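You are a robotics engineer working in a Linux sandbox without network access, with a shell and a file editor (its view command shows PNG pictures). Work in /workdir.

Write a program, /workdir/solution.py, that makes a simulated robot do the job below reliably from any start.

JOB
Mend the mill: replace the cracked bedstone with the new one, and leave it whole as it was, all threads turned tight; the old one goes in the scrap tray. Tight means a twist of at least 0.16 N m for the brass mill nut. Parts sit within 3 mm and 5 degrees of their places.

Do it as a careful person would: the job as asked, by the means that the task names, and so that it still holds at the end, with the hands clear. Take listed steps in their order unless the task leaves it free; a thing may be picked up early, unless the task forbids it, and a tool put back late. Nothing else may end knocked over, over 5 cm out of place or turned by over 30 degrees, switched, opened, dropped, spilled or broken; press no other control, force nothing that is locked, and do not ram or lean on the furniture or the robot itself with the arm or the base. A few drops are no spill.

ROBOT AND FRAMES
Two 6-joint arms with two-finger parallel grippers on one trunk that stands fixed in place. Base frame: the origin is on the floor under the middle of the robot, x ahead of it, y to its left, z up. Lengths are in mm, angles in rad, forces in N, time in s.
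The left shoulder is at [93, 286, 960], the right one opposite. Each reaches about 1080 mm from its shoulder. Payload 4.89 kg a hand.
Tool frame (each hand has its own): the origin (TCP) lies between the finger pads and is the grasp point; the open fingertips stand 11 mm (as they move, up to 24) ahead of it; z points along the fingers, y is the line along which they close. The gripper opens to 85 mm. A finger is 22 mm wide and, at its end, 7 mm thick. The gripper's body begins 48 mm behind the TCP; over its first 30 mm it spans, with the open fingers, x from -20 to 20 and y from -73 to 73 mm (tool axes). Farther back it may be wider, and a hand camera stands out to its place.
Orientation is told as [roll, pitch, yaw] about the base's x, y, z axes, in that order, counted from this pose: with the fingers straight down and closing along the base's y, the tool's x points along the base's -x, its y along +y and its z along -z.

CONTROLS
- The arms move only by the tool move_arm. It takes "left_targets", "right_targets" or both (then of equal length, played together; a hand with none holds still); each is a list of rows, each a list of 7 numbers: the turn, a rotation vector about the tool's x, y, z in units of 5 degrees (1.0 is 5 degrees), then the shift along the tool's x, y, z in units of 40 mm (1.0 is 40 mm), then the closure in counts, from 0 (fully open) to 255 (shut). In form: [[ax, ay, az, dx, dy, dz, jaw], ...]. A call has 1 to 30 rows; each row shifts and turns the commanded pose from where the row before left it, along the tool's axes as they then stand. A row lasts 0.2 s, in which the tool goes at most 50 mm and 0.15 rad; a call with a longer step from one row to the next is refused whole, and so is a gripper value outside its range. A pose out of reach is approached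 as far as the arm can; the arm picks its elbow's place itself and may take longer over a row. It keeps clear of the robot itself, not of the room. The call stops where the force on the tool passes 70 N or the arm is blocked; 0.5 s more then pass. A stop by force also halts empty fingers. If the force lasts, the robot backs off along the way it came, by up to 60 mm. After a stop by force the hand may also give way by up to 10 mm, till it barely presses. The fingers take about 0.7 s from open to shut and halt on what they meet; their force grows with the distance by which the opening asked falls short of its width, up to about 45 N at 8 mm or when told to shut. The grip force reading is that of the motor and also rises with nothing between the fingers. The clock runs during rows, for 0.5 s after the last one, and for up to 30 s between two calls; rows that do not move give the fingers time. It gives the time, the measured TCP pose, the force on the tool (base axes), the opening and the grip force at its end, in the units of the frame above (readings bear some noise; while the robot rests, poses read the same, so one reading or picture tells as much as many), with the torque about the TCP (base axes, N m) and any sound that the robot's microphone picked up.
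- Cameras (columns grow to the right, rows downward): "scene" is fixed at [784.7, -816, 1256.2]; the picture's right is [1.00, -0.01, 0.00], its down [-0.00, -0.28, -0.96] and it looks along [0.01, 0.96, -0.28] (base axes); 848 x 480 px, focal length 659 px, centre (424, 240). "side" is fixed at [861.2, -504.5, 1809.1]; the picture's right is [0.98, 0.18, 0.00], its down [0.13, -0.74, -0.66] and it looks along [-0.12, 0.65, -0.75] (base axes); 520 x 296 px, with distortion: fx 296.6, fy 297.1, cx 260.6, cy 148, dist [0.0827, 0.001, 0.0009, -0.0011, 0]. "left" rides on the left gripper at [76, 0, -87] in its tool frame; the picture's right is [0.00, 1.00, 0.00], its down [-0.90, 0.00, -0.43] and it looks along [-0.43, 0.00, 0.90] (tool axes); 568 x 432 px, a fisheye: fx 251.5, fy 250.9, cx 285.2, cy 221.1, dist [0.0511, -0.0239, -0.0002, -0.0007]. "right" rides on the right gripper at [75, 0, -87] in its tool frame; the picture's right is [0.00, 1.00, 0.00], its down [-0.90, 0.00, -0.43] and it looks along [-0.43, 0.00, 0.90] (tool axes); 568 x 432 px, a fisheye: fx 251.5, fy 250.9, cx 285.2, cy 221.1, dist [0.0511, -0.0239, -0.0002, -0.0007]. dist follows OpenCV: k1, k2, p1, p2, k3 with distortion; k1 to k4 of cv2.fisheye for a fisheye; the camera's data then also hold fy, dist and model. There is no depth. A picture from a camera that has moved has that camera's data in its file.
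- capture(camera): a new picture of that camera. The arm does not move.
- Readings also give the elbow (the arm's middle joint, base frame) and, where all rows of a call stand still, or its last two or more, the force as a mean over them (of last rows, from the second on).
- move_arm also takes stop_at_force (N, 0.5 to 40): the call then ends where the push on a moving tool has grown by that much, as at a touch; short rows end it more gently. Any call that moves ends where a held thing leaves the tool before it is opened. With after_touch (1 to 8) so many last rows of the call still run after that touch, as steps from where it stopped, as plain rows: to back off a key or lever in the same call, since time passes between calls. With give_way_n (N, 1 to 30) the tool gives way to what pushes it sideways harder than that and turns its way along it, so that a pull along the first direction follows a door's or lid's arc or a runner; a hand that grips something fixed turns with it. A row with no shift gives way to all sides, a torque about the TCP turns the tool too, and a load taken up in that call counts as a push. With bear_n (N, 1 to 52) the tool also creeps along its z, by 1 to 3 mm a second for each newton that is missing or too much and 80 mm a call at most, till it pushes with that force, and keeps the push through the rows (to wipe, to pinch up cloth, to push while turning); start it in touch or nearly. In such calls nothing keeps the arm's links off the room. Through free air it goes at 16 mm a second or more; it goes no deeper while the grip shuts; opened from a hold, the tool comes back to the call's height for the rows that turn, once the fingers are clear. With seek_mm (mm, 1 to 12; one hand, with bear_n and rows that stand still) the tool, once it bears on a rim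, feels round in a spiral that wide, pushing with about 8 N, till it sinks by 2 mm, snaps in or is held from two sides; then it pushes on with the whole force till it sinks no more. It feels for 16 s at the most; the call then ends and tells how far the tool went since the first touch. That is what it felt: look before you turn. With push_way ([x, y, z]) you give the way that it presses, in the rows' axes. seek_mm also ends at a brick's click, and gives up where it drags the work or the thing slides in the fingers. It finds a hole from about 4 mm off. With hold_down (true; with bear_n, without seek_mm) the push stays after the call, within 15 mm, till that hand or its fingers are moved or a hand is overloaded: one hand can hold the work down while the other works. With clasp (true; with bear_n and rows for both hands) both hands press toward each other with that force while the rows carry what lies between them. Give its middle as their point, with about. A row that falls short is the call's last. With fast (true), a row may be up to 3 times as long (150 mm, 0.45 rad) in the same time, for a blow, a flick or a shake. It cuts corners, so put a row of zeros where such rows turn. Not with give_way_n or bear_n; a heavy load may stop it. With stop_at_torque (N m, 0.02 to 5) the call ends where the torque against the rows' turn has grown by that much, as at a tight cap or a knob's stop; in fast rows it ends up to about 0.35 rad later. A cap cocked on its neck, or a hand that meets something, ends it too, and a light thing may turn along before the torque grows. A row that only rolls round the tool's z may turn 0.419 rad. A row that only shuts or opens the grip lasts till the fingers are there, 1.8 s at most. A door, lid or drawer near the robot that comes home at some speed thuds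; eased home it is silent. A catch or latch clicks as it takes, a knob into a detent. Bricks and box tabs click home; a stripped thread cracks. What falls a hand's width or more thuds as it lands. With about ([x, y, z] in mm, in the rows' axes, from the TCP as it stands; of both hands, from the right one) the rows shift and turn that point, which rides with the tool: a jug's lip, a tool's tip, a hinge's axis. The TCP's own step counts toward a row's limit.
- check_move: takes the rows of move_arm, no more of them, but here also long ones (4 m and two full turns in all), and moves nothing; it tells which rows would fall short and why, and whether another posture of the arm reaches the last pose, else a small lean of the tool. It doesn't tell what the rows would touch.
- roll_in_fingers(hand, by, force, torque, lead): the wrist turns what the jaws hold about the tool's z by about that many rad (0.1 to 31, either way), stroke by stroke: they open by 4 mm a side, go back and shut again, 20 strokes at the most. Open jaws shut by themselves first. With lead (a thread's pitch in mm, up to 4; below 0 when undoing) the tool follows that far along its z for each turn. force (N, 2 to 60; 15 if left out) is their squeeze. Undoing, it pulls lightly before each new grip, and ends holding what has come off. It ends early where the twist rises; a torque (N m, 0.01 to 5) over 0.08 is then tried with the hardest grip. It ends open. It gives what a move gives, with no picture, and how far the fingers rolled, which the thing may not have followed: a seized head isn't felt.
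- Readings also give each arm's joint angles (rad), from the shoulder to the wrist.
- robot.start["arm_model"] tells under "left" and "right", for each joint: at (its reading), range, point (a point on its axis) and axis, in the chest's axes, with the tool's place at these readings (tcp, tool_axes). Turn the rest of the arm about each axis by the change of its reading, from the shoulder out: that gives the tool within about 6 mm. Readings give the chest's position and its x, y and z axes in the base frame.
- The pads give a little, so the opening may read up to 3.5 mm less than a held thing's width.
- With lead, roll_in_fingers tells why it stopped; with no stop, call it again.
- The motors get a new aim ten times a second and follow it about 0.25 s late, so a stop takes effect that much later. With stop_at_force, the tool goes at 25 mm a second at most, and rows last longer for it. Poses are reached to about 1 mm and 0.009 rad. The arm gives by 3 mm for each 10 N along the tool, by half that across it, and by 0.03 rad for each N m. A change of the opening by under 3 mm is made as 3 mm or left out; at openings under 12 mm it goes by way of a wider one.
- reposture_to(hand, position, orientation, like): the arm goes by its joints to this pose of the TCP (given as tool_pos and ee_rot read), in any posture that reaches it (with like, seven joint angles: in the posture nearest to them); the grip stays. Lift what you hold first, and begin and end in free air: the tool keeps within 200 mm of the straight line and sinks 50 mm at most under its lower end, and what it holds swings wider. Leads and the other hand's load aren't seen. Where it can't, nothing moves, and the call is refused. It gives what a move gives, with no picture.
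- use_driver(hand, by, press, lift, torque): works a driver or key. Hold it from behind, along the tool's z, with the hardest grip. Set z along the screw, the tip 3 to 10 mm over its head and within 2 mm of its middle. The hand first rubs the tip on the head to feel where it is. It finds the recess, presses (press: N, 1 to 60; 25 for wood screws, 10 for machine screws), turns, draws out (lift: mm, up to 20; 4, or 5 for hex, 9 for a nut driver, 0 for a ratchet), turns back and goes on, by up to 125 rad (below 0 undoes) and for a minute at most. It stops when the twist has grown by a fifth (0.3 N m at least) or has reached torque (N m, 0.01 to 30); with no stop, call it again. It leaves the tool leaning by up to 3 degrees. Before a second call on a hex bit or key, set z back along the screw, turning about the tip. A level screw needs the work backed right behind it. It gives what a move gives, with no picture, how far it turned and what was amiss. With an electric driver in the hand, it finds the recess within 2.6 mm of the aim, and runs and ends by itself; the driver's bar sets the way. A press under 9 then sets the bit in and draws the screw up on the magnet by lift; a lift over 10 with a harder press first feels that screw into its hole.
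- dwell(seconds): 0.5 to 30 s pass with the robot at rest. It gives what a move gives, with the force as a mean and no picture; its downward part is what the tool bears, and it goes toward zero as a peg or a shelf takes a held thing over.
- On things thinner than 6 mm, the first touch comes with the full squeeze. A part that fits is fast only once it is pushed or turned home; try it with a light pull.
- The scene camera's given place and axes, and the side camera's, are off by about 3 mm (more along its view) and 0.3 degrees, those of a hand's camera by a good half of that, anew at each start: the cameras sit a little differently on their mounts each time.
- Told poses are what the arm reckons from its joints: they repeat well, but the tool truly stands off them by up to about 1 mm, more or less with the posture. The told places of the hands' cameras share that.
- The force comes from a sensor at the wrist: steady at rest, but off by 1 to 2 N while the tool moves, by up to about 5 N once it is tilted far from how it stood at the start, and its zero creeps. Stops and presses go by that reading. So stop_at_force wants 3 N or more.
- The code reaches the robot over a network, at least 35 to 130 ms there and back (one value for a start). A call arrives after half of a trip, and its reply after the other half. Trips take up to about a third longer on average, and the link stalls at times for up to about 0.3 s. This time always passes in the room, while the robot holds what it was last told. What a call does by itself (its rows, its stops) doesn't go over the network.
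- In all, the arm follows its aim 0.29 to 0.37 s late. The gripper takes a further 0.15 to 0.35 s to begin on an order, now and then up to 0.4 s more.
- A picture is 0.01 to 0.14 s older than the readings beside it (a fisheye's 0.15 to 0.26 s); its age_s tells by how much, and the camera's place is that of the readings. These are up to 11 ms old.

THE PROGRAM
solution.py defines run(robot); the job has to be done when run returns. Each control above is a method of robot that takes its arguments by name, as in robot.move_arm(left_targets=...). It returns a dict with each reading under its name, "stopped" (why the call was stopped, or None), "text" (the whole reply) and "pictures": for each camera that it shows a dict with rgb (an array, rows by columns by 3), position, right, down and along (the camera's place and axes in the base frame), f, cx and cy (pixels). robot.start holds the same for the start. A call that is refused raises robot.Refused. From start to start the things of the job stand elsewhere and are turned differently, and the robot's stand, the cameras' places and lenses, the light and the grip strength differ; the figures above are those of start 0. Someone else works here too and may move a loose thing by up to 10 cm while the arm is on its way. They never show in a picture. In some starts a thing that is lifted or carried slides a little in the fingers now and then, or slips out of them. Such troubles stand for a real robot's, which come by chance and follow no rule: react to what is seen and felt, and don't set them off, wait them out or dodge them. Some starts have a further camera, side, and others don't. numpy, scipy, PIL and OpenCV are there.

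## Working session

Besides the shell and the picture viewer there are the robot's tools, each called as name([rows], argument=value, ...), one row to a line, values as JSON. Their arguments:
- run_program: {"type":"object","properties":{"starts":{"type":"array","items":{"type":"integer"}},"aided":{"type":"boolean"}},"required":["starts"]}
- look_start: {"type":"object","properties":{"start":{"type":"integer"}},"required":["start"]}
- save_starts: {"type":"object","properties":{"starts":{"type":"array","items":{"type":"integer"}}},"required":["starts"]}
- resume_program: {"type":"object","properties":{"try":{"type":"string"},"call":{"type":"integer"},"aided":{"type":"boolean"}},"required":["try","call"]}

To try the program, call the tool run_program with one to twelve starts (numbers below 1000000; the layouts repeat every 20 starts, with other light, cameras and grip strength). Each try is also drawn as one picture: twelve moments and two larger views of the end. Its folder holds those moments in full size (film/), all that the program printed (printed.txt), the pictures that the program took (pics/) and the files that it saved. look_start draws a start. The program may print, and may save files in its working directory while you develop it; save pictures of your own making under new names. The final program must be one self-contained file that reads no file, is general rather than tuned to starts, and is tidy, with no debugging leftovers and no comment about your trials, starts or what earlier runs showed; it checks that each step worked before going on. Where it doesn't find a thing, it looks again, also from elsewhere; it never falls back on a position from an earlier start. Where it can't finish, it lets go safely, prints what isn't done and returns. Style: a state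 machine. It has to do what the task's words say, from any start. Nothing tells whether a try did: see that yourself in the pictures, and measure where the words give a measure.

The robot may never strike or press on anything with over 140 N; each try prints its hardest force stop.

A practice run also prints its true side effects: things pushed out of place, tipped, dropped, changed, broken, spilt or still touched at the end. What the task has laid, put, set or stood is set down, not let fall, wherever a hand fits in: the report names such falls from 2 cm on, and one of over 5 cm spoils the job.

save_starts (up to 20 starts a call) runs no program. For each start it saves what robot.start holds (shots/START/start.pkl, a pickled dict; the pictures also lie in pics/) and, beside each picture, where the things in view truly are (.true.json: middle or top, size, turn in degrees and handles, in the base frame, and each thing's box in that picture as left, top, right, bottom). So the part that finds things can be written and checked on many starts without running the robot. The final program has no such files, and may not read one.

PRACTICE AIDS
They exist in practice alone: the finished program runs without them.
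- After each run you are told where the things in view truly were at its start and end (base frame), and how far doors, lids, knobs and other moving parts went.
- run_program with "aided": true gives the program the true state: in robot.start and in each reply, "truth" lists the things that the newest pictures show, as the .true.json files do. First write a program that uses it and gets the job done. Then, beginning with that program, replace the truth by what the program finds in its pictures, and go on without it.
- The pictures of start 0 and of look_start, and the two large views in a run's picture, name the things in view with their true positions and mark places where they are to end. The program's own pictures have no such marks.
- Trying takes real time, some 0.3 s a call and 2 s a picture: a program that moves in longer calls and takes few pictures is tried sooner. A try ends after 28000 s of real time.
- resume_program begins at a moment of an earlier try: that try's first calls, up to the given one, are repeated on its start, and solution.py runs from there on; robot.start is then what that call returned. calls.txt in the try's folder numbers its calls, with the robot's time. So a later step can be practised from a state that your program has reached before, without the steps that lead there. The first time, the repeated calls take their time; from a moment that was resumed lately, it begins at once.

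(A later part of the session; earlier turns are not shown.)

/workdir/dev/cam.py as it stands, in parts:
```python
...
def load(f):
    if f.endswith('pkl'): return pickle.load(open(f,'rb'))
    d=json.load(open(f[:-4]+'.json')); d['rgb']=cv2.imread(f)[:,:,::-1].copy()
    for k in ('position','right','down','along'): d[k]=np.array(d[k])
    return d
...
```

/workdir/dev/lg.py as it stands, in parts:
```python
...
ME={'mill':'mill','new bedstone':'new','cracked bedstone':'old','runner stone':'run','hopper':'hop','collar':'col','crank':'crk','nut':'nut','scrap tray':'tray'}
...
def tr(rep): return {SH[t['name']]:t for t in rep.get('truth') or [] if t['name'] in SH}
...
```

run_program(starts=[260,261,262,263,266,269,272,277], aided=true)

```text
start 260: the program ran to its end; ended at 963 s after 446 calls; force stops 0; side effects: none; picture: runs/025_start260/film.png
truly, at the start (base frame, mm): green mill middle [750.0, 206.0, 884.0], turned -8.0 degrees; bedstone middle [881.0, 14.0, 811.0], turned -64.0 degrees; red runner stone middle [750.0, 206.0, 873.0], turned -8.0 degrees; copper hopper middle [750.0, 206.0, 901.0], turned -8.0 degrees; steel collar middle [750.0, 206.0, 925.0], turned -8.0 degrees; green crank middle [781.0, 202.0, 953.0], turned -8.0 degrees; brass mill nut middle [750.0, 206.0, 963.0], turned -8.0 degrees; cracked bedstone middle [750.0, 206.0, 851.0], turned -8.0 degrees; scrap top [1015.0, -53.0, 804.0], turned 45.0 degrees; beech paint case middle [438.0, 523.0, 817.0], turned -45.0 degrees; finished olive panel middle [799.0, 495.0, 809.0], turned -47.0 degrees; gilded panel middle [700.0, 594.0, 809.0], turned -44.0 degrees
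truly, at the end (base frame, mm): green mill middle [750.0, 207.0, 884.0], turned -8.0 degrees; bedstone middle [750.0, 207.0, 851.0], turned -63.0 degrees; red runner stone middle [750.0, 206.0, 873.0], turned 28.0 degrees; copper hopper middle [751.0, 207.0, 901.0], turned 0.0 degrees; steel collar middle [750.0, 207.0, 925.0], turned 35.0 degrees; green crank middle [781.0, 202.0, 953.0], turned -9.0 degrees; brass mill nut middle [750.0, 207.0, 963.0], turned -60.0 degrees; cracked bedstone middle [1015.0, -56.0, 815.0], turned -40.0 degrees; scrap top [1015.0, -53.0, 804.0], turned 45.0 degrees; beech paint case middle [438.0, 523.0, 817.0], turned -45.0 degrees
truly, parts that move: card drawer slides from 0 (shut) to 340 (open) mm: 0 at the start, 0 to 0 on the way, 0 at the end; gilding drawer slides from 0 (shut) to 340 (open) mm: 0 at the start, 0 to 0 on the way, 0 at the end; water mister trigger turns from 0 (shut) to 20 (open) degrees: -0 at the start, -0 to -0 on the way, -0 at the end; cloth drawer slides from 0 (shut) to 340 (open) mm: 0 at the start, 0 to 0 on the way, 0 at the end
The mill is mended and the cracked bedstone lies in the scrap tray.

start 261: the program ran to its end; ended at 1024 s after 472 calls; force stops 0; side effects: none; picture: runs/025_start261/film.png
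truly, at the start (base frame, mm): green mill middle [744.0, 233.0, 884.0], turned -25.0 degrees; bedstone middle [873.0, 173.0, 811.0], turned 57.0 degrees; red runner stone middle [744.0, 233.0, 873.0], turned -25.0 degrees; copper hopper middle [744.0, 233.0, 901.0], turned -25.0 degrees; steel collar middle [744.0, 233.0, 925.0], turned -25.0 degrees; green crank middle [773.0, 220.0, 953.0], turned -25.0 degrees; brass mill nut middle [744.0, 233.0, 963.0], turned -25.0 degrees; cracked bedstone middle [744.0, 233.0, 851.0], turned -25.0 degrees; scrap top [909.0, 53.0, 804.0], turned 45.0 degrees; agate burnisher middle [762.0, 395.0, 806.0], turned 135.0 degrees; finished olive panel middle [693.0, 601.0, 809.0], turned -47.0 degrees; varnish brush middle [792.0, 406.0, 806.0], turned 135.0 degrees; bole brush middle [810.0, 428.0, 805.0], turned 135.0 degrees; flat gesso brush middle [845.0, 463.0, 808.0], turned 135.0 degrees; gesso lid middle [859.0, 590.0, 858.0], turned -45.0 degrees; gilded panel middle [594.0, 700.0, 809.0], turned -44.0 degrees
truly, at the end (base frame, mm): green mill middle [744.0, 233.0, 884.0], turned -25.0 degrees; bedstone middle [743.0, 233.0, 851.0], turned 128.0 degrees; red runner stone middle [745.0, 233.0, 873.0], turned -23.0 degrees; copper hopper middle [744.0, 233.0, 901.0], turned -36.0 degrees; steel collar middle [744.0, 234.0, 925.0], turned 40.0 degrees; green crank middle [772.0, 220.0, 953.0], turned -26.0 degrees; brass mill nut middle [744.0, 233.0, 963.0], turned -51.0 degrees; cracked bedstone middle [906.0, 47.0, 815.0], turned -6.0 degrees; scrap top [909.0, 53.0, 804.0], turned 45.0 degrees
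truly, parts that move: water mister trigger turns from 0 (shut) to 20 (open) degrees: -0 at the start, -0 to -0 on the way, -0 at the end; cloth drawer slides from 0 (shut) to 340 (open) mm: 0 at the start, 0 to 0 on the way, 0 at the end; card drawer slides from 0 (shut) to 340 (open) mm: 0 at the start, 0 to 0 on the way, 0 at the end; gilding drawer slides from 0 (shut) to 340 (open) mm: 0 at the start, 0 to 0 on the way, 0 at the end
grip: the crank isn't between the fingers
The mill is mended and the cracked bedstone lies in the scrap tray.

start 262: the program ran to its end; ended at 933 s after 466 calls; force stops 0; side effects: none; picture: runs/025_start262/film.png
truly, at the start (base frame, mm): green mill middle [687.0, 221.0, 884.0], turned -42.0 degrees; bedstone middle [773.0, 107.0, 811.0], turned -10.0 degrees; red runner stone middle [687.0, 221.0, 873.0], turned -42.0 degrees; copper hopper middle [687.0, 221.0, 901.0], turned -42.0 degrees; steel collar middle [687.0, 221.0, 925.0], turned -42.0 degrees; green crank middle [710.0, 200.0, 953.0], turned -42.0 degrees; brass mill nut middle [687.0, 221.0, 963.0], turned -42.0 degrees; cracked bedstone middle [687.0, 221.0, 851.0], turned -42.0 degrees; scrap top [944.0, 18.0, 804.0], turned 45.0 degrees
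truly, at the end (base frame, mm): green mill middle [687.0, 222.0, 884.0], turned -42.0 degrees; bedstone middle [688.0, 221.0, 851.0], turned 39.0 degrees; red runner stone middle [687.0, 222.0, 873.0], turned -17.0 degrees; copper hopper middle [687.0, 221.0, 901.0], turned -50.0 degrees; steel collar middle [687.0, 222.0, 925.0], turned -48.0 degrees; green crank middle [711.0, 201.0, 953.0], turned -42.0 degrees; brass mill nut middle [687.0, 222.0, 963.0], turned -124.0 degrees; cracked bedstone middle [948.0, 16.0, 815.0], turned -86.0 degrees; scrap top [944.0, 18.0, 804.0], turned 45.0 degrees; beech paint case middle [368.0, 594.0, 817.0], turned -45.0 degrees
truly, parts that move: card drawer slides from 0 (shut) to 340 (open) mm: 0 at the start, 0 to 0 on the way, 0 at the end; water mister trigger turns from 0 (shut) to 20 (open) degrees: -0 at the start, -0 to -0 on the way, -0 at the end; gilding drawer slides from 0 (shut) to 340 (open) mm: 0 at the start, 0 to 0 on the way, 0 at the end; cloth drawer slides from 0 (shut) to 340 (open) mm: 0 at the start, 0 to 0 on the way, 0 at the end
lay_down: the left hand was stopped: stopped in row 7 (left hand): the held thing left the tool; the commanded pose is now the measured one
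grip: the runner stone isn't between the fingers
The mill is mended and the cracked bedstone lies in the scrap tray.

start 263: the program ran to its end; ended at 917 s after 454 calls; force stops 0; side effects: none; picture: runs/025_start263/film.png
truly, at the start (base frame, mm): green mill middle [559.0, -308.0, 884.0], turned -80.0 degrees; bedstone middle [558.0, -518.0, 811.0], turned 60.0 degrees; red runner stone middle [559.0, -308.0, 873.0], turned -80.0 degrees; copper hopper middle [559.0, -308.0, 901.0], turned -80.0 degrees; steel collar middle [559.0, -308.0, 925.0], turned -80.0 degrees; green crank middle [564.0, -339.0, 953.0], turned -79.0 degrees; brass mill nut middle [559.0, -308.0, 963.0], turned -79.0 degrees; cracked bedstone middle [559.0, -308.0, 851.0], turned -80.0 degrees; scrap top [580.0, -655.0, 804.0], turned 0.0 degrees; scrap tray middle [580.0, -655.0, 811.0], turned 0.0 degrees; water mister trigger middle [775.0, -704.0, 980.0], turned to -0.0 degrees (shut 0.0, open 20.0)
truly, at the end (base frame, mm): green mill middle [559.0, -308.0, 884.0], turned -80.0 degrees; bedstone middle [560.0, -309.0, 851.0], turned 18.0 degrees; red runner stone middle [559.0, -309.0, 873.0], turned -78.0 degrees; copper hopper middle [559.0, -309.0, 901.0], turned -45.0 degrees; steel collar middle [559.0, -309.0, 925.0], turned -68.0 degrees; green crank middle [564.0, -339.0, 953.0], turned -81.0 degrees; brass mill nut middle [559.0, -308.0, 963.0], turned -136.0 degrees; cracked bedstone middle [581.0, -659.0, 815.0], turned -132.0 degrees; scrap top [580.0, -655.0, 804.0], turned 0.0 degrees
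truly, parts that move: water mister trigger turns from 0 (shut) to 20 (open) degrees: -0 at the start, -0 to -0 on the way, -0 at the end; card drawer slides from 0 (shut) to 340 (open) mm: 0 at the start, 0 to 0 on the way, 0 at the end; gilding drawer slides from 0 (shut) to 340 (open) mm: 0 at the start, 0 to 0 on the way, 0 at the end; cloth drawer slides from 0 (shut) to 340 (open) mm: 0 at the start, 0 to 0 on the way, 0 at the end
The mill is mended and the cracked bedstone lies in the scrap tray.

start 266: the program ran to its end; ended at 1056 s after 492 calls; force stops 0; side effects: none; picture: runs/025_start266/film.png
truly, at the start (base frame, mm): green mill middle [779.0, 186.0, 884.0], turned -75.0 degrees; bedstone middle [908.0, 36.0, 811.0], turned 109.0 degrees; red runner stone middle [779.0, 186.0, 873.0], turned -75.0 degrees; copper hopper middle [779.0, 186.0, 901.0], turned -75.0 degrees; steel collar middle [779.0, 186.0, 925.0], turned -75.0 degrees; green crank middle [787.0, 156.0, 953.0], turned -75.0 degrees; brass mill nut middle [779.0, 186.0, 963.0], turned -75.0 degrees; cracked bedstone middle [779.0, 186.0, 851.0], turned -75.0 degrees; scrap top [1015.0, -53.0, 804.0], turned 45.0 degrees; beech paint case middle [438.0, 523.0, 817.0], turned -45.0 degrees
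truly, at the end (base frame, mm): green mill middle [778.0, 186.0, 884.0], turned -75.0 degrees; bedstone middle [779.0, 186.0, 851.0], turned 129.0 degrees; red runner stone middle [779.0, 186.0, 873.0], turned -102.0 degrees; copper hopper middle [779.0, 186.0, 901.0], turned -59.0 degrees; steel collar middle [778.0, 187.0, 925.0], turned -80.0 degrees; green crank middle [786.0, 156.0, 953.0], turned -76.0 degrees; brass mill nut middle [778.0, 186.0, 963.0], turned -27.0 degrees; cracked bedstone middle [1013.0, -55.0, 815.0], turned -105.0 degrees; scrap top [1015.0, -53.0, 804.0], turned 45.0 degrees; beech paint case middle [438.0, 523.0, 817.0], turned -45.0 degrees
truly, parts that move: card drawer slides from 0 (shut) to 340 (open) mm: 0 at the start, 0 to 0 on the way, 0 at the end; cloth drawer slides from 0 (shut) to 340 (open) mm: 0 at the start, 0 to 0 on the way, 0 at the end; gilding drawer slides from 0 (shut) to 340 (open) mm: 0 at the start, 0 to 0 on the way, 0 at the end; water mister trigger turns from 0 (shut) to 20 (open) degrees: -0 at the start, -0 to -0 on the way, -0 at the end
lay_down: the left hand was stopped: stopped in row 5 (left hand): the held thing left the tool; the commanded pose is now the measured one
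lift: the new bedstone slipped from the fingers
The mill is mended and the cracked bedstone lies in the scrap tray.

start 269: the program ran to its end; ended at 925 s after 448 calls; force stops 0; side effects: none; picture: runs/025_start269/film.png
truly, at the start (base frame, mm): green mill middle [777.0, 333.0, 884.0], turned -102.0 degrees; bedstone middle [888.0, 178.0, 811.0], turned -1.0 degrees; red runner stone middle [777.0, 333.0, 873.0], turned -102.0 degrees; copper hopper middle [777.0, 333.0, 901.0], turned -102.0 degrees; steel collar middle [777.0, 333.0, 925.0], turned -102.0 degrees; green crank middle [770.0, 302.0, 953.0], turned -102.0 degrees; brass mill nut middle [777.0, 333.0, 963.0], turned -102.0 degrees; cracked bedstone middle [777.0, 333.0, 851.0], turned -102.0 degrees; scrap top [1050.0, 53.0, 804.0], turned 45.0 degrees; beech paint case middle [474.0, 629.0, 817.0], turned -45.0 degrees
truly, at the end (base frame, mm): green mill middle [777.0, 333.0, 884.0], turned -102.0 degrees; bedstone middle [777.0, 334.0, 851.0], turned 6.0 degrees; red runner stone middle [777.0, 333.0, 873.0], turned -72.0 degrees; copper hopper middle [777.0, 333.0, 901.0], turned -130.0 degrees; steel collar middle [776.0, 333.0, 925.0], turned -126.0 degrees; green crank middle [770.0, 302.0, 953.0], turned -103.0 degrees; brass mill nut middle [777.0, 333.0, 963.0], turned -159.0 degrees; cracked bedstone middle [1045.0, 51.0, 815.0], turned -118.0 degrees; scrap top [1050.0, 53.0, 804.0], turned 45.0 degrees; beech paint case middle [474.0, 629.0, 817.0], turned -45.0 degrees
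truly, parts that move: card drawer slides from 0 (shut) to 340 (open) mm: 0 at the start, 0 to 0 on the way, 0 at the end; gilding drawer slides from 0 (shut) to 340 (open) mm: 0 at the start, 0 to 0 on the way, 0 at the end; water mister trigger turns from 0 (shut) to 20 (open) degrees: -0 at the start, -0 to -0 on the way, -0 at the end; cloth drawer slides from 0 (shut) to 340 (open) mm: 0 at the start, 0 to 0 on the way, 0 at the end
The mill is mended and the cracked bedstone lies in the scrap tray.

start 272: the program ran to its end; ended at 612 s after 283 calls; force stops 0; side effects: pm hopper on the floor; picture: runs/025_start272/film.png
truly, at the start (base frame, mm): green mill middle [622.0, -259.0, 884.0], turned -102.0 degrees; bedstone middle [613.0, -585.0, 811.0], turned -145.0 degrees; red runner stone middle [622.0, -259.0, 873.0], turned -102.0 degrees; copper hopper middle [622.0, -259.0, 901.0], turned -102.0 degrees; steel collar middle [622.0, -259.0, 925.0], turned -102.0 degrees; green crank middle [615.0, -290.0, 953.0], turned -102.0 degrees; brass mill nut middle [622.0, -259.0, 963.0], turned -102.0 degrees; cracked bedstone middle [622.0, -259.0, 851.0], turned -102.0 degrees; scrap top [630.0, -705.0, 804.0], turned 0.0 degrees; beech paint case middle [630.0, 110.0, 817.0], turned -90.0 degrees
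truly, at the end (base frame, mm): green mill middle [621.0, -259.0, 884.0], turned -102.0 degrees; bedstone middle [621.0, -259.0, 851.0], turned -99.0 degrees; red runner stone middle [622.0, -260.0, 873.0], turned -103.0 degrees; copper hopper middle [267.0, -420.0, 17.0], turned -61.0 degrees; steel collar middle [686.0, -387.0, 807.0], turned -114.0 degrees; green crank middle [589.0, -128.0, 822.0], turned -144.0 degrees; brass mill nut middle [709.0, -159.0, 808.0], turned 145.0 degrees; cracked bedstone middle [631.0, -711.0, 815.0], turned -155.0 degrees; scrap top [630.0, -705.0, 804.0], turned 0.0 degrees
truly, parts that move: card drawer slides from 0 (shut) to 340 (open) mm: 0 at the start, 0 to 0 on the way, 0 at the end; gilding drawer slides from 0 (shut) to 340 (open) mm: 0 at the start, 0 to 0 on the way, 0 at the end; water mister trigger turns from 0 (shut) to 20 (open) degrees: -0 at the start, -0 to -0 on the way, -0 at the end; cloth drawer slides from 0 (shut) to 340 (open) mm: 0 at the start, 0 to 0 on the way, 0 at the end
lay_down: the right hand was stopped: stopped in row 9 (right hand): the held thing left the tool; the commanded pose is now the measured one
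The hopper is nowhere to be seen.
Not done: the hopper isn't on the mill; the collar isn't on the mill; the crank isn't on the mill; the nut isn't on the mill.

start 277: the program ran to its end; ended at 956 s after 442 calls; force stops 0; side effects: none; picture: runs/025_start277/film.png
truly, at the start (base frame, mm): green mill middle [626.0, -304.0, 884.0], turned -104.0 degrees; bedstone middle [695.0, -487.0, 811.0], turned 155.0 degrees; red runner stone middle [626.0, -304.0, 873.0], turned -104.0 degrees; copper hopper middle [626.0, -304.0, 901.0], turned -104.0 degrees; steel collar middle [626.0, -304.0, 925.0], turned -104.0 degrees; green crank middle [618.0, -335.0, 953.0], turned -104.0 degrees; brass mill nut middle [626.0, -304.0, 963.0], turned -104.0 degrees; cracked bedstone middle [626.0, -304.0, 851.0], turned -104.0 degrees; scrap top [630.0, -605.0, 804.0], turned 0.0 degrees
truly, at the end (base frame, mm): green mill middle [626.0, -305.0, 884.0], turned -104.0 degrees; bedstone middle [626.0, -304.0, 851.0], turned -162.0 degrees; red runner stone middle [625.0, -305.0, 873.0], turned -106.0 degrees; copper hopper middle [626.0, -305.0, 901.0], turned -107.0 degrees; steel collar middle [626.0, -304.0, 925.0], turned -107.0 degrees; green crank middle [618.0, -335.0, 953.0], turned -105.0 degrees; brass mill nut middle [626.0, -305.0, 963.0], turned -161.0 degrees; cracked bedstone middle [632.0, -612.0, 815.0], turned -151.0 degrees; scrap top [630.0, -605.0, 804.0], turned 0.0 degrees
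truly, parts that move: card drawer slides from 0 (shut) to 340 (open) mm: 0 at the start, 0 to 0 on the way, 0 at the end; water mister trigger turns from 0 (shut) to 20 (open) degrees: -0 at the start, -0 to -0 on the way, -0 at the end; cloth drawer slides from 0 (shut) to 340 (open) mm: 0 at the start, 0 to 0 on the way, 0 at the end; gilding drawer slides from 0 (shut) to 340 (open) mm: 0 at the start, 0 to 0 on the way, 0 at the end
The mill is mended and the cracked bedstone lies in the scrap tray.
```

```bash
cd /workdir/dev && cat > u26.py <<'E'
import pickle,glob,numpy as np
from lg import tr,ME
rows=[]
for r in sorted(glob.glob('/workdir/runs/025*')):
    L=pickle.load(open(r+'/log.pkl','rb')); cur=None; n=0
    for e in L:
        if e['kind']=='state':
            se=e
            if e['name']=='approach':
                g=e['grasp']; part=ME[e['errand'][1]]
                forced=e['errand'][3]=='BENCH' and (g[0]<0 or (part=='crk' and g[0]!=0))
                cur=dict(run=r[-3:],n=n,part=part,g=g,tilt=[],tr='',op=[]) if forced else None
                if cur: rows.append(cur)
        elif e['kind']=='trouble':
            if cur: cur['tr']+=e['name']+':'+e['text'][-60:-44]+'|'+e['text'][:28]
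        else:
            n+=1
            if cur and se['name'] in('grip','lift','lay_down'):
                t=tr(e['reply']).get(cur['part'])
                if t: cur['tilt'].append(t['tilt']); cur['z']=t['centre'][2]
                o=e['reply'].get(se['hand']+'_opening')
                if o is not None and se['name']=='grip': cur['op'].append(o)
for c in sorted(rows,key=lambda c:(c['part'],c['g'][2],c['g'][0])):
    print(c['run'],c['n'],c['part'],'w%d lean %.2f'%(c['g'][2],c['g'][0]),'' if c['g'][1] is None else 'turn %.1f'%c['g'][1],c['op'],'tilt',c['tilt'],c['tr'])
E
python3 u26.py | cut -c1-170
```

```text
260 250 col w24 lean -0.35  [23.7] tilt [0, 1, 0, 0, 0, 0, 0, 0] 
261 264 col w24 lean -0.35  [23.1] tilt [0, 0, 1, 0, 1, 0, 0, 0] 
262 272 col w24 lean -0.35  [23.7] tilt [0, 0, 0, 1, 0, 0, 0, 0] 
263 249 col w24 lean -0.35  [23.9] tilt [0, 1, 0, 0, 0, 0, 0, 0] 
266 299 col w24 lean -0.35  [23.6] tilt [0, 1, 1, 1, 1, 0, 0, 0] 
269 247 col w24 lean -0.35  [23.6] tilt [0, 1, 1, 1, 1, 1, 0, 0] 
277 246 col w24 lean -0.35  [23.3] tilt [0, 0, 0, 0, 0, 0, 0, 0] 
260 295 crk w20 lean -0.35 turn 0.0 [20.4] tilt [0, 0, 1, 1, 1, 0, 0, 0] 
260 323 crk w20 lean -0.35 turn 0.0 [20.4] tilt [1, 1, 1, 1, 1, 1, 0, 0] 
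261 307 crk w20 lean -0.35 turn 4.7 [20.4] tilt [0, 0, 0, 0, 0, 0, 0, 0] 
261 335 crk w20 lean -0.35 turn 0.0 [9.7] tilt [0] grip:|the crank isn't between the 
263 294 crk w20 lean -0.35 turn 1.6 [20.5] tilt [0, 0, 0, 0, 1, 0, 0, 0] 
260 281 crk w20 lean 0.35 turn 0.0 [20.4] tilt [0, 0, 1, 1, 1, 0, 0, 0] 
260 309 crk w20 lean 0.35 turn 0.0 [20.4] tilt [0, 1, 1, 1, 1, 0, 0, 0] 
261 321 crk w20 lean 0.35 turn 4.7 [20.4] tilt [0, 1, 0, 0, 1, 0, 0, 0] 
262 301 crk w20 lean 0.35 turn 4.7 [20.5] tilt [0, 0, 0, 0, 0, 0, 0, 0] 
262 315 crk w20 lean 0.35 turn 4.7 [20.5] tilt [0, 1, 0, 1, 1, 1, 0, 0] 
262 329 crk w20 lean 0.35 turn 4.7 [20.5] tilt [0, 0, 1, 1, 1, 0, 0, 0] 
262 343 crk w20 lean 0.35 turn 0.0 [20.5] tilt [1, 1, 1, 1, 1, 0, 0, 0] 
263 322 crk w20 lean 0.35 turn 0.0 [20.5] tilt [0, 0, 1, 1, 1, 1, 0, 0] 
266 328 crk w20 lean 0.35 turn 0.0 [20.4] tilt [0, 0, 0, 0, 0, 0, 0, 0] 
269 278 crk w20 lean 0.35 turn 3.1 [20.5] tilt [0, 1, 1, 1, 1, 0, 0, 0] 
269 292 crk w20 lean 0.35 turn 4.7 [20.5] tilt [0, 0, 0, 0, 0, 0, 0, 0] 
277 277 crk w20 lean 0.35 turn 1.6 [20.4] tilt [0, 0, 0, 0, 0, 0, 0, 0] 
277 291 crk w20 lean 0.35 turn 1.6 [20.4] tilt [0, 1, 0, 0, 0, 1, 0, 0] 
277 305 crk w20 lean 0.35 turn 3.1 [20.4] tilt [0, 0, 0, 0, 0, 0, 0, 0] 
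277 319 crk w20 lean 0.35 turn 3.1 [20.4] tilt [0, 0, 1, 0, 1, 0, 0, 0] 
263 308 crk w20 lean 0.75 turn 1.6 [20.5] tilt [0, 1, 1, 1, 0, 1, 0, 0] 
266 356 crk w20 lean 0.75 turn 0.0 [20.4] tilt [1, 1, 3, 3, 3, 1, 0, 0] 
266 370 crk w20 lean 0.75 turn 0.0 [20.4] tilt [0, 1, 1, 1, 0, 0, 0, 0] 
269 306 crk w20 lean 0.75 turn 4.7 [20.5] tilt [0, 0, 1, 0, 0, 0, 0, 0] 
261 293 crk w26 lean 0.35 turn 0.0 [26.0] tilt [0, 1, 0, 0, 0, 0, 0, 0] 
263 280 crk w26 lean 0.35 turn 0.0 [25.8] tilt [0, 1, 0, 0, 0, 0, 0, 0] 
266 342 crk w26 lean 0.35 turn 0.0 [26.0] tilt [0, 0, 0, 0, 0, 0, 0, 0] 
269 320 crk w26 lean 0.35 turn 0.0 [26.0] tilt [0, 0, 0, 0, 0, 0, 0, 0] 
260 219 hop w54 lean -0.35  [53.6] tilt [0, 0, 0, 0, 0, 0, 0, 0] 
261 233 hop w54 lean -0.35  [54.0] tilt [0, 1, 1, 0, 0, 0, 0, 0] 
262 241 hop w54 lean -0.35  [53.8] tilt [0, 0, 0, 0, 0, 1, 0, 0] 
263 219 hop w54 lean -0.35  [53.6] tilt [0, 0, 0, 0, 0, 0, 0, 0] 
266 268 hop w54 lean -0.35  [54.0] tilt [0, 0, 1, 1, 1, 0, 0, 0] 
269 216 hop w54 lean -0.35  [53.3] tilt [0, 0, 0, 0, 0, 0, 0, 0] 
272 218 hop w54 lean -0.35  [52.0] tilt [0, 0, 144] lay_down:ng left the tool|the right hand was stopped: 
277 216 hop w54 lean -0.35  [52.2] tilt [0, 0, 0, 0, 1, 0, 0, 0] 
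260 157 new w56 lean -0.35  [54.7] tilt [0, 0, 0, 1, 0, 0, 0, 0] 
261 169 new w56 lean -0.35  [55.6] tilt [0, 0, 0, 0, 0, 0, 0, 0] 
262 161 new w56 lean -0.35  [55.7] tilt [0, 0, 0, 0, 0, 0, 0, 0] 
263 154 new w56 lean -0.35  [55.9] tilt [0, 0, 0, 0, 0, 0, 0, 0] 
266 177 new w56 lean -0.35  [55.2] tilt [0, 1, 0] lay_down:ng left the tool|the left hand was stopped: s
269 154 new w56 lean -0.35  [55.2] tilt [0, 1, 1, 1, 1, 1, 0, 0] 
272 154 new w56 lean -0.35  [55.6] tilt [0, 0, 0, 0, 0, 0, 0, 0] 
277 154 new w56 lean -0.35  [55.1] tilt [0, 0, 1, 1, 1, 0, 0, 0] 
260 354 nut w30 lean -0.35  [30.0] tilt [0, 1, 0, 0, 0, 0, 0, 0] 
261 379 nut w30 lean -0.35  [29.6] tilt [1, 1, 0, 1, 0, 0, 0, 0] 
262 372 nut w30 lean -0.35  [30.1] tilt [0, 0, 0, 0, 0, 0, 0, 0] 
263 351 nut w30 lean -0.35  [28.9] tilt [0, 1, 1, 0, 1, 1, 0, 0] 
266 401 nut w30 lean -0.35  [30.0] tilt [0, 1, 0, 1, 0, 0, 0, 0] 
269 349 nut w30 lean -0.35  [28.8] tilt [0, 1, 1, 1, 0, 1, 0, 0] 
277 348 nut w30 lean -0.35  [28.9] tilt [0, 1, 0, 0, 0, 0, 0, 0] 
260 188 run w56 lean -0.35  [56.0] tilt [0, 0, 1, 1, 1, 0, 0, 0] 
261 202 run w56 lean -0.35  [54.8] tilt [0, 1, 0, 1, 0, 0, 0, 0] 
262 192 run w56 lean -0.35  [55.0] tilt [0, 0, 0, 0, 0, 0, 0, 0] 
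263 188 run w56 lean -0.35  [54.3] tilt [0, 0, 0, 1, 0, 0, 0, 0] 
266 235 run w56 lean -0.35  [56.0] tilt [0, 0, 1, 0, 0, 0, 0, 0] 
269 186 run w56 lean -0.35  [54.2] tilt [0, 0, 0, 0, 0, 0, 0, 0] 
272 186 run w56 lean -0.35  [55.2] tilt [0, 0, 0, 0, 0, 0, 0, 0] 
277 185 run w56 lean -0.35  [54.4] tilt [0, 1, 0, 1, 0, 0, 0, 0] 
```

```bash
cd /workdir/dev && cat build.sh && ./build.sh && md5sum ../solution.py && wc -l ../solution.py && diff <(cat src_old8/30_arm.py) src/30_arm.py; ls
```

```text
#!/bin/bash
# build.sh [dev [extra.py]]: concatenate src/*.py (and the dev wrapper) into solution.py
cd /workdir/dev; cat src/*.py > ../solution.py; [ "$1" = dev ] && cat wrap.py $2 >> ../solution.py
python3 -m py_compile ../solution.py && wc -l ../solution.py; awk 'length>120{print FILENAME": "FNR" too long"}' src/*.py
1649 ../solution.py
52984c1a914352df8ffe006dd70422c2  ../solution.py
1649 ../solution.py
11a12
> LEANS = (0.0, 0.35, STONE_LEAN, -0.35)
111,113c112,116
<     if shape is CRANK:
<         return [knob_grasp(turn) for turn in np.arange(4) * math.pi / 2]
<     return [replace(usual_grasp(shape), lean=lean) for lean in (0.0, 0.35, STONE_LEAN) if lean != shape.lean]
---
>     grasps = [replace(fitting_grasps(shape)[0], lean=lean) for lean in LEANS if lean != shape.lean]
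>     if shape is not CRANK:
>         return grasps
>     on_knob = [knob_grasp(turn, lean) for turn in np.arange(4) * math.pi / 2 for lean in LEANS]
>     return [grasp for grasp in grasps if grasp.lean > 0] + on_knob
acc.py
ask1.py
build.sh
cam.py
collar_cases.pkl
collars.pkl
crops.py
drops.pkl
e1.py
e2.py
e3.py
ed.py
fin.py
gr1.py
lg.py
mont.py
rs1.py
sab1.py
sab2.py
seq.py
short.sh
side1.py
side_cases.pkl
slips.py
sm.py
solution_run013.py
solution_run015.py
solution_run016.py
solution_run018.py
solution_run024.py
src
src_old1
src_old2
src_old3
src_old4
src_old5
src_old6
src_old7
src_old8
stats.py
stop1.py
t1.py
t10.py
t11.py
t12.py
t2.py
t3.py
t4.py
t5.py
t6.py
t7.py
t8.py
t9.py
u1.py
u10.py
u11.py
u12.py
u13.py
u14.py
u15.py
u16.py
u17.py
u18.py
u19.py
u2.py
u20.py
u21.py
u22.py
u23.py
u24.py
u25.py
u26.py
u3.py
u4.py
u5.py
u6.py
u7.py
u8.py
u9.py
vt.py
wrap.py
xlib.py
```

```bash
cd /workdir/dev && cp ../solution.py solution_run026.py && cp -r src src_old9; ls /workdir/runs | sed 's/.*start//' | sort -n | uniq | tail -30 | tr '\n' ' '
```

```text
202 203 204 206 208 211 212 214 217 219 224 225 226 227 229 230 231 233 235 236 238 246 260 261 262 263 266 269 272 277 
```

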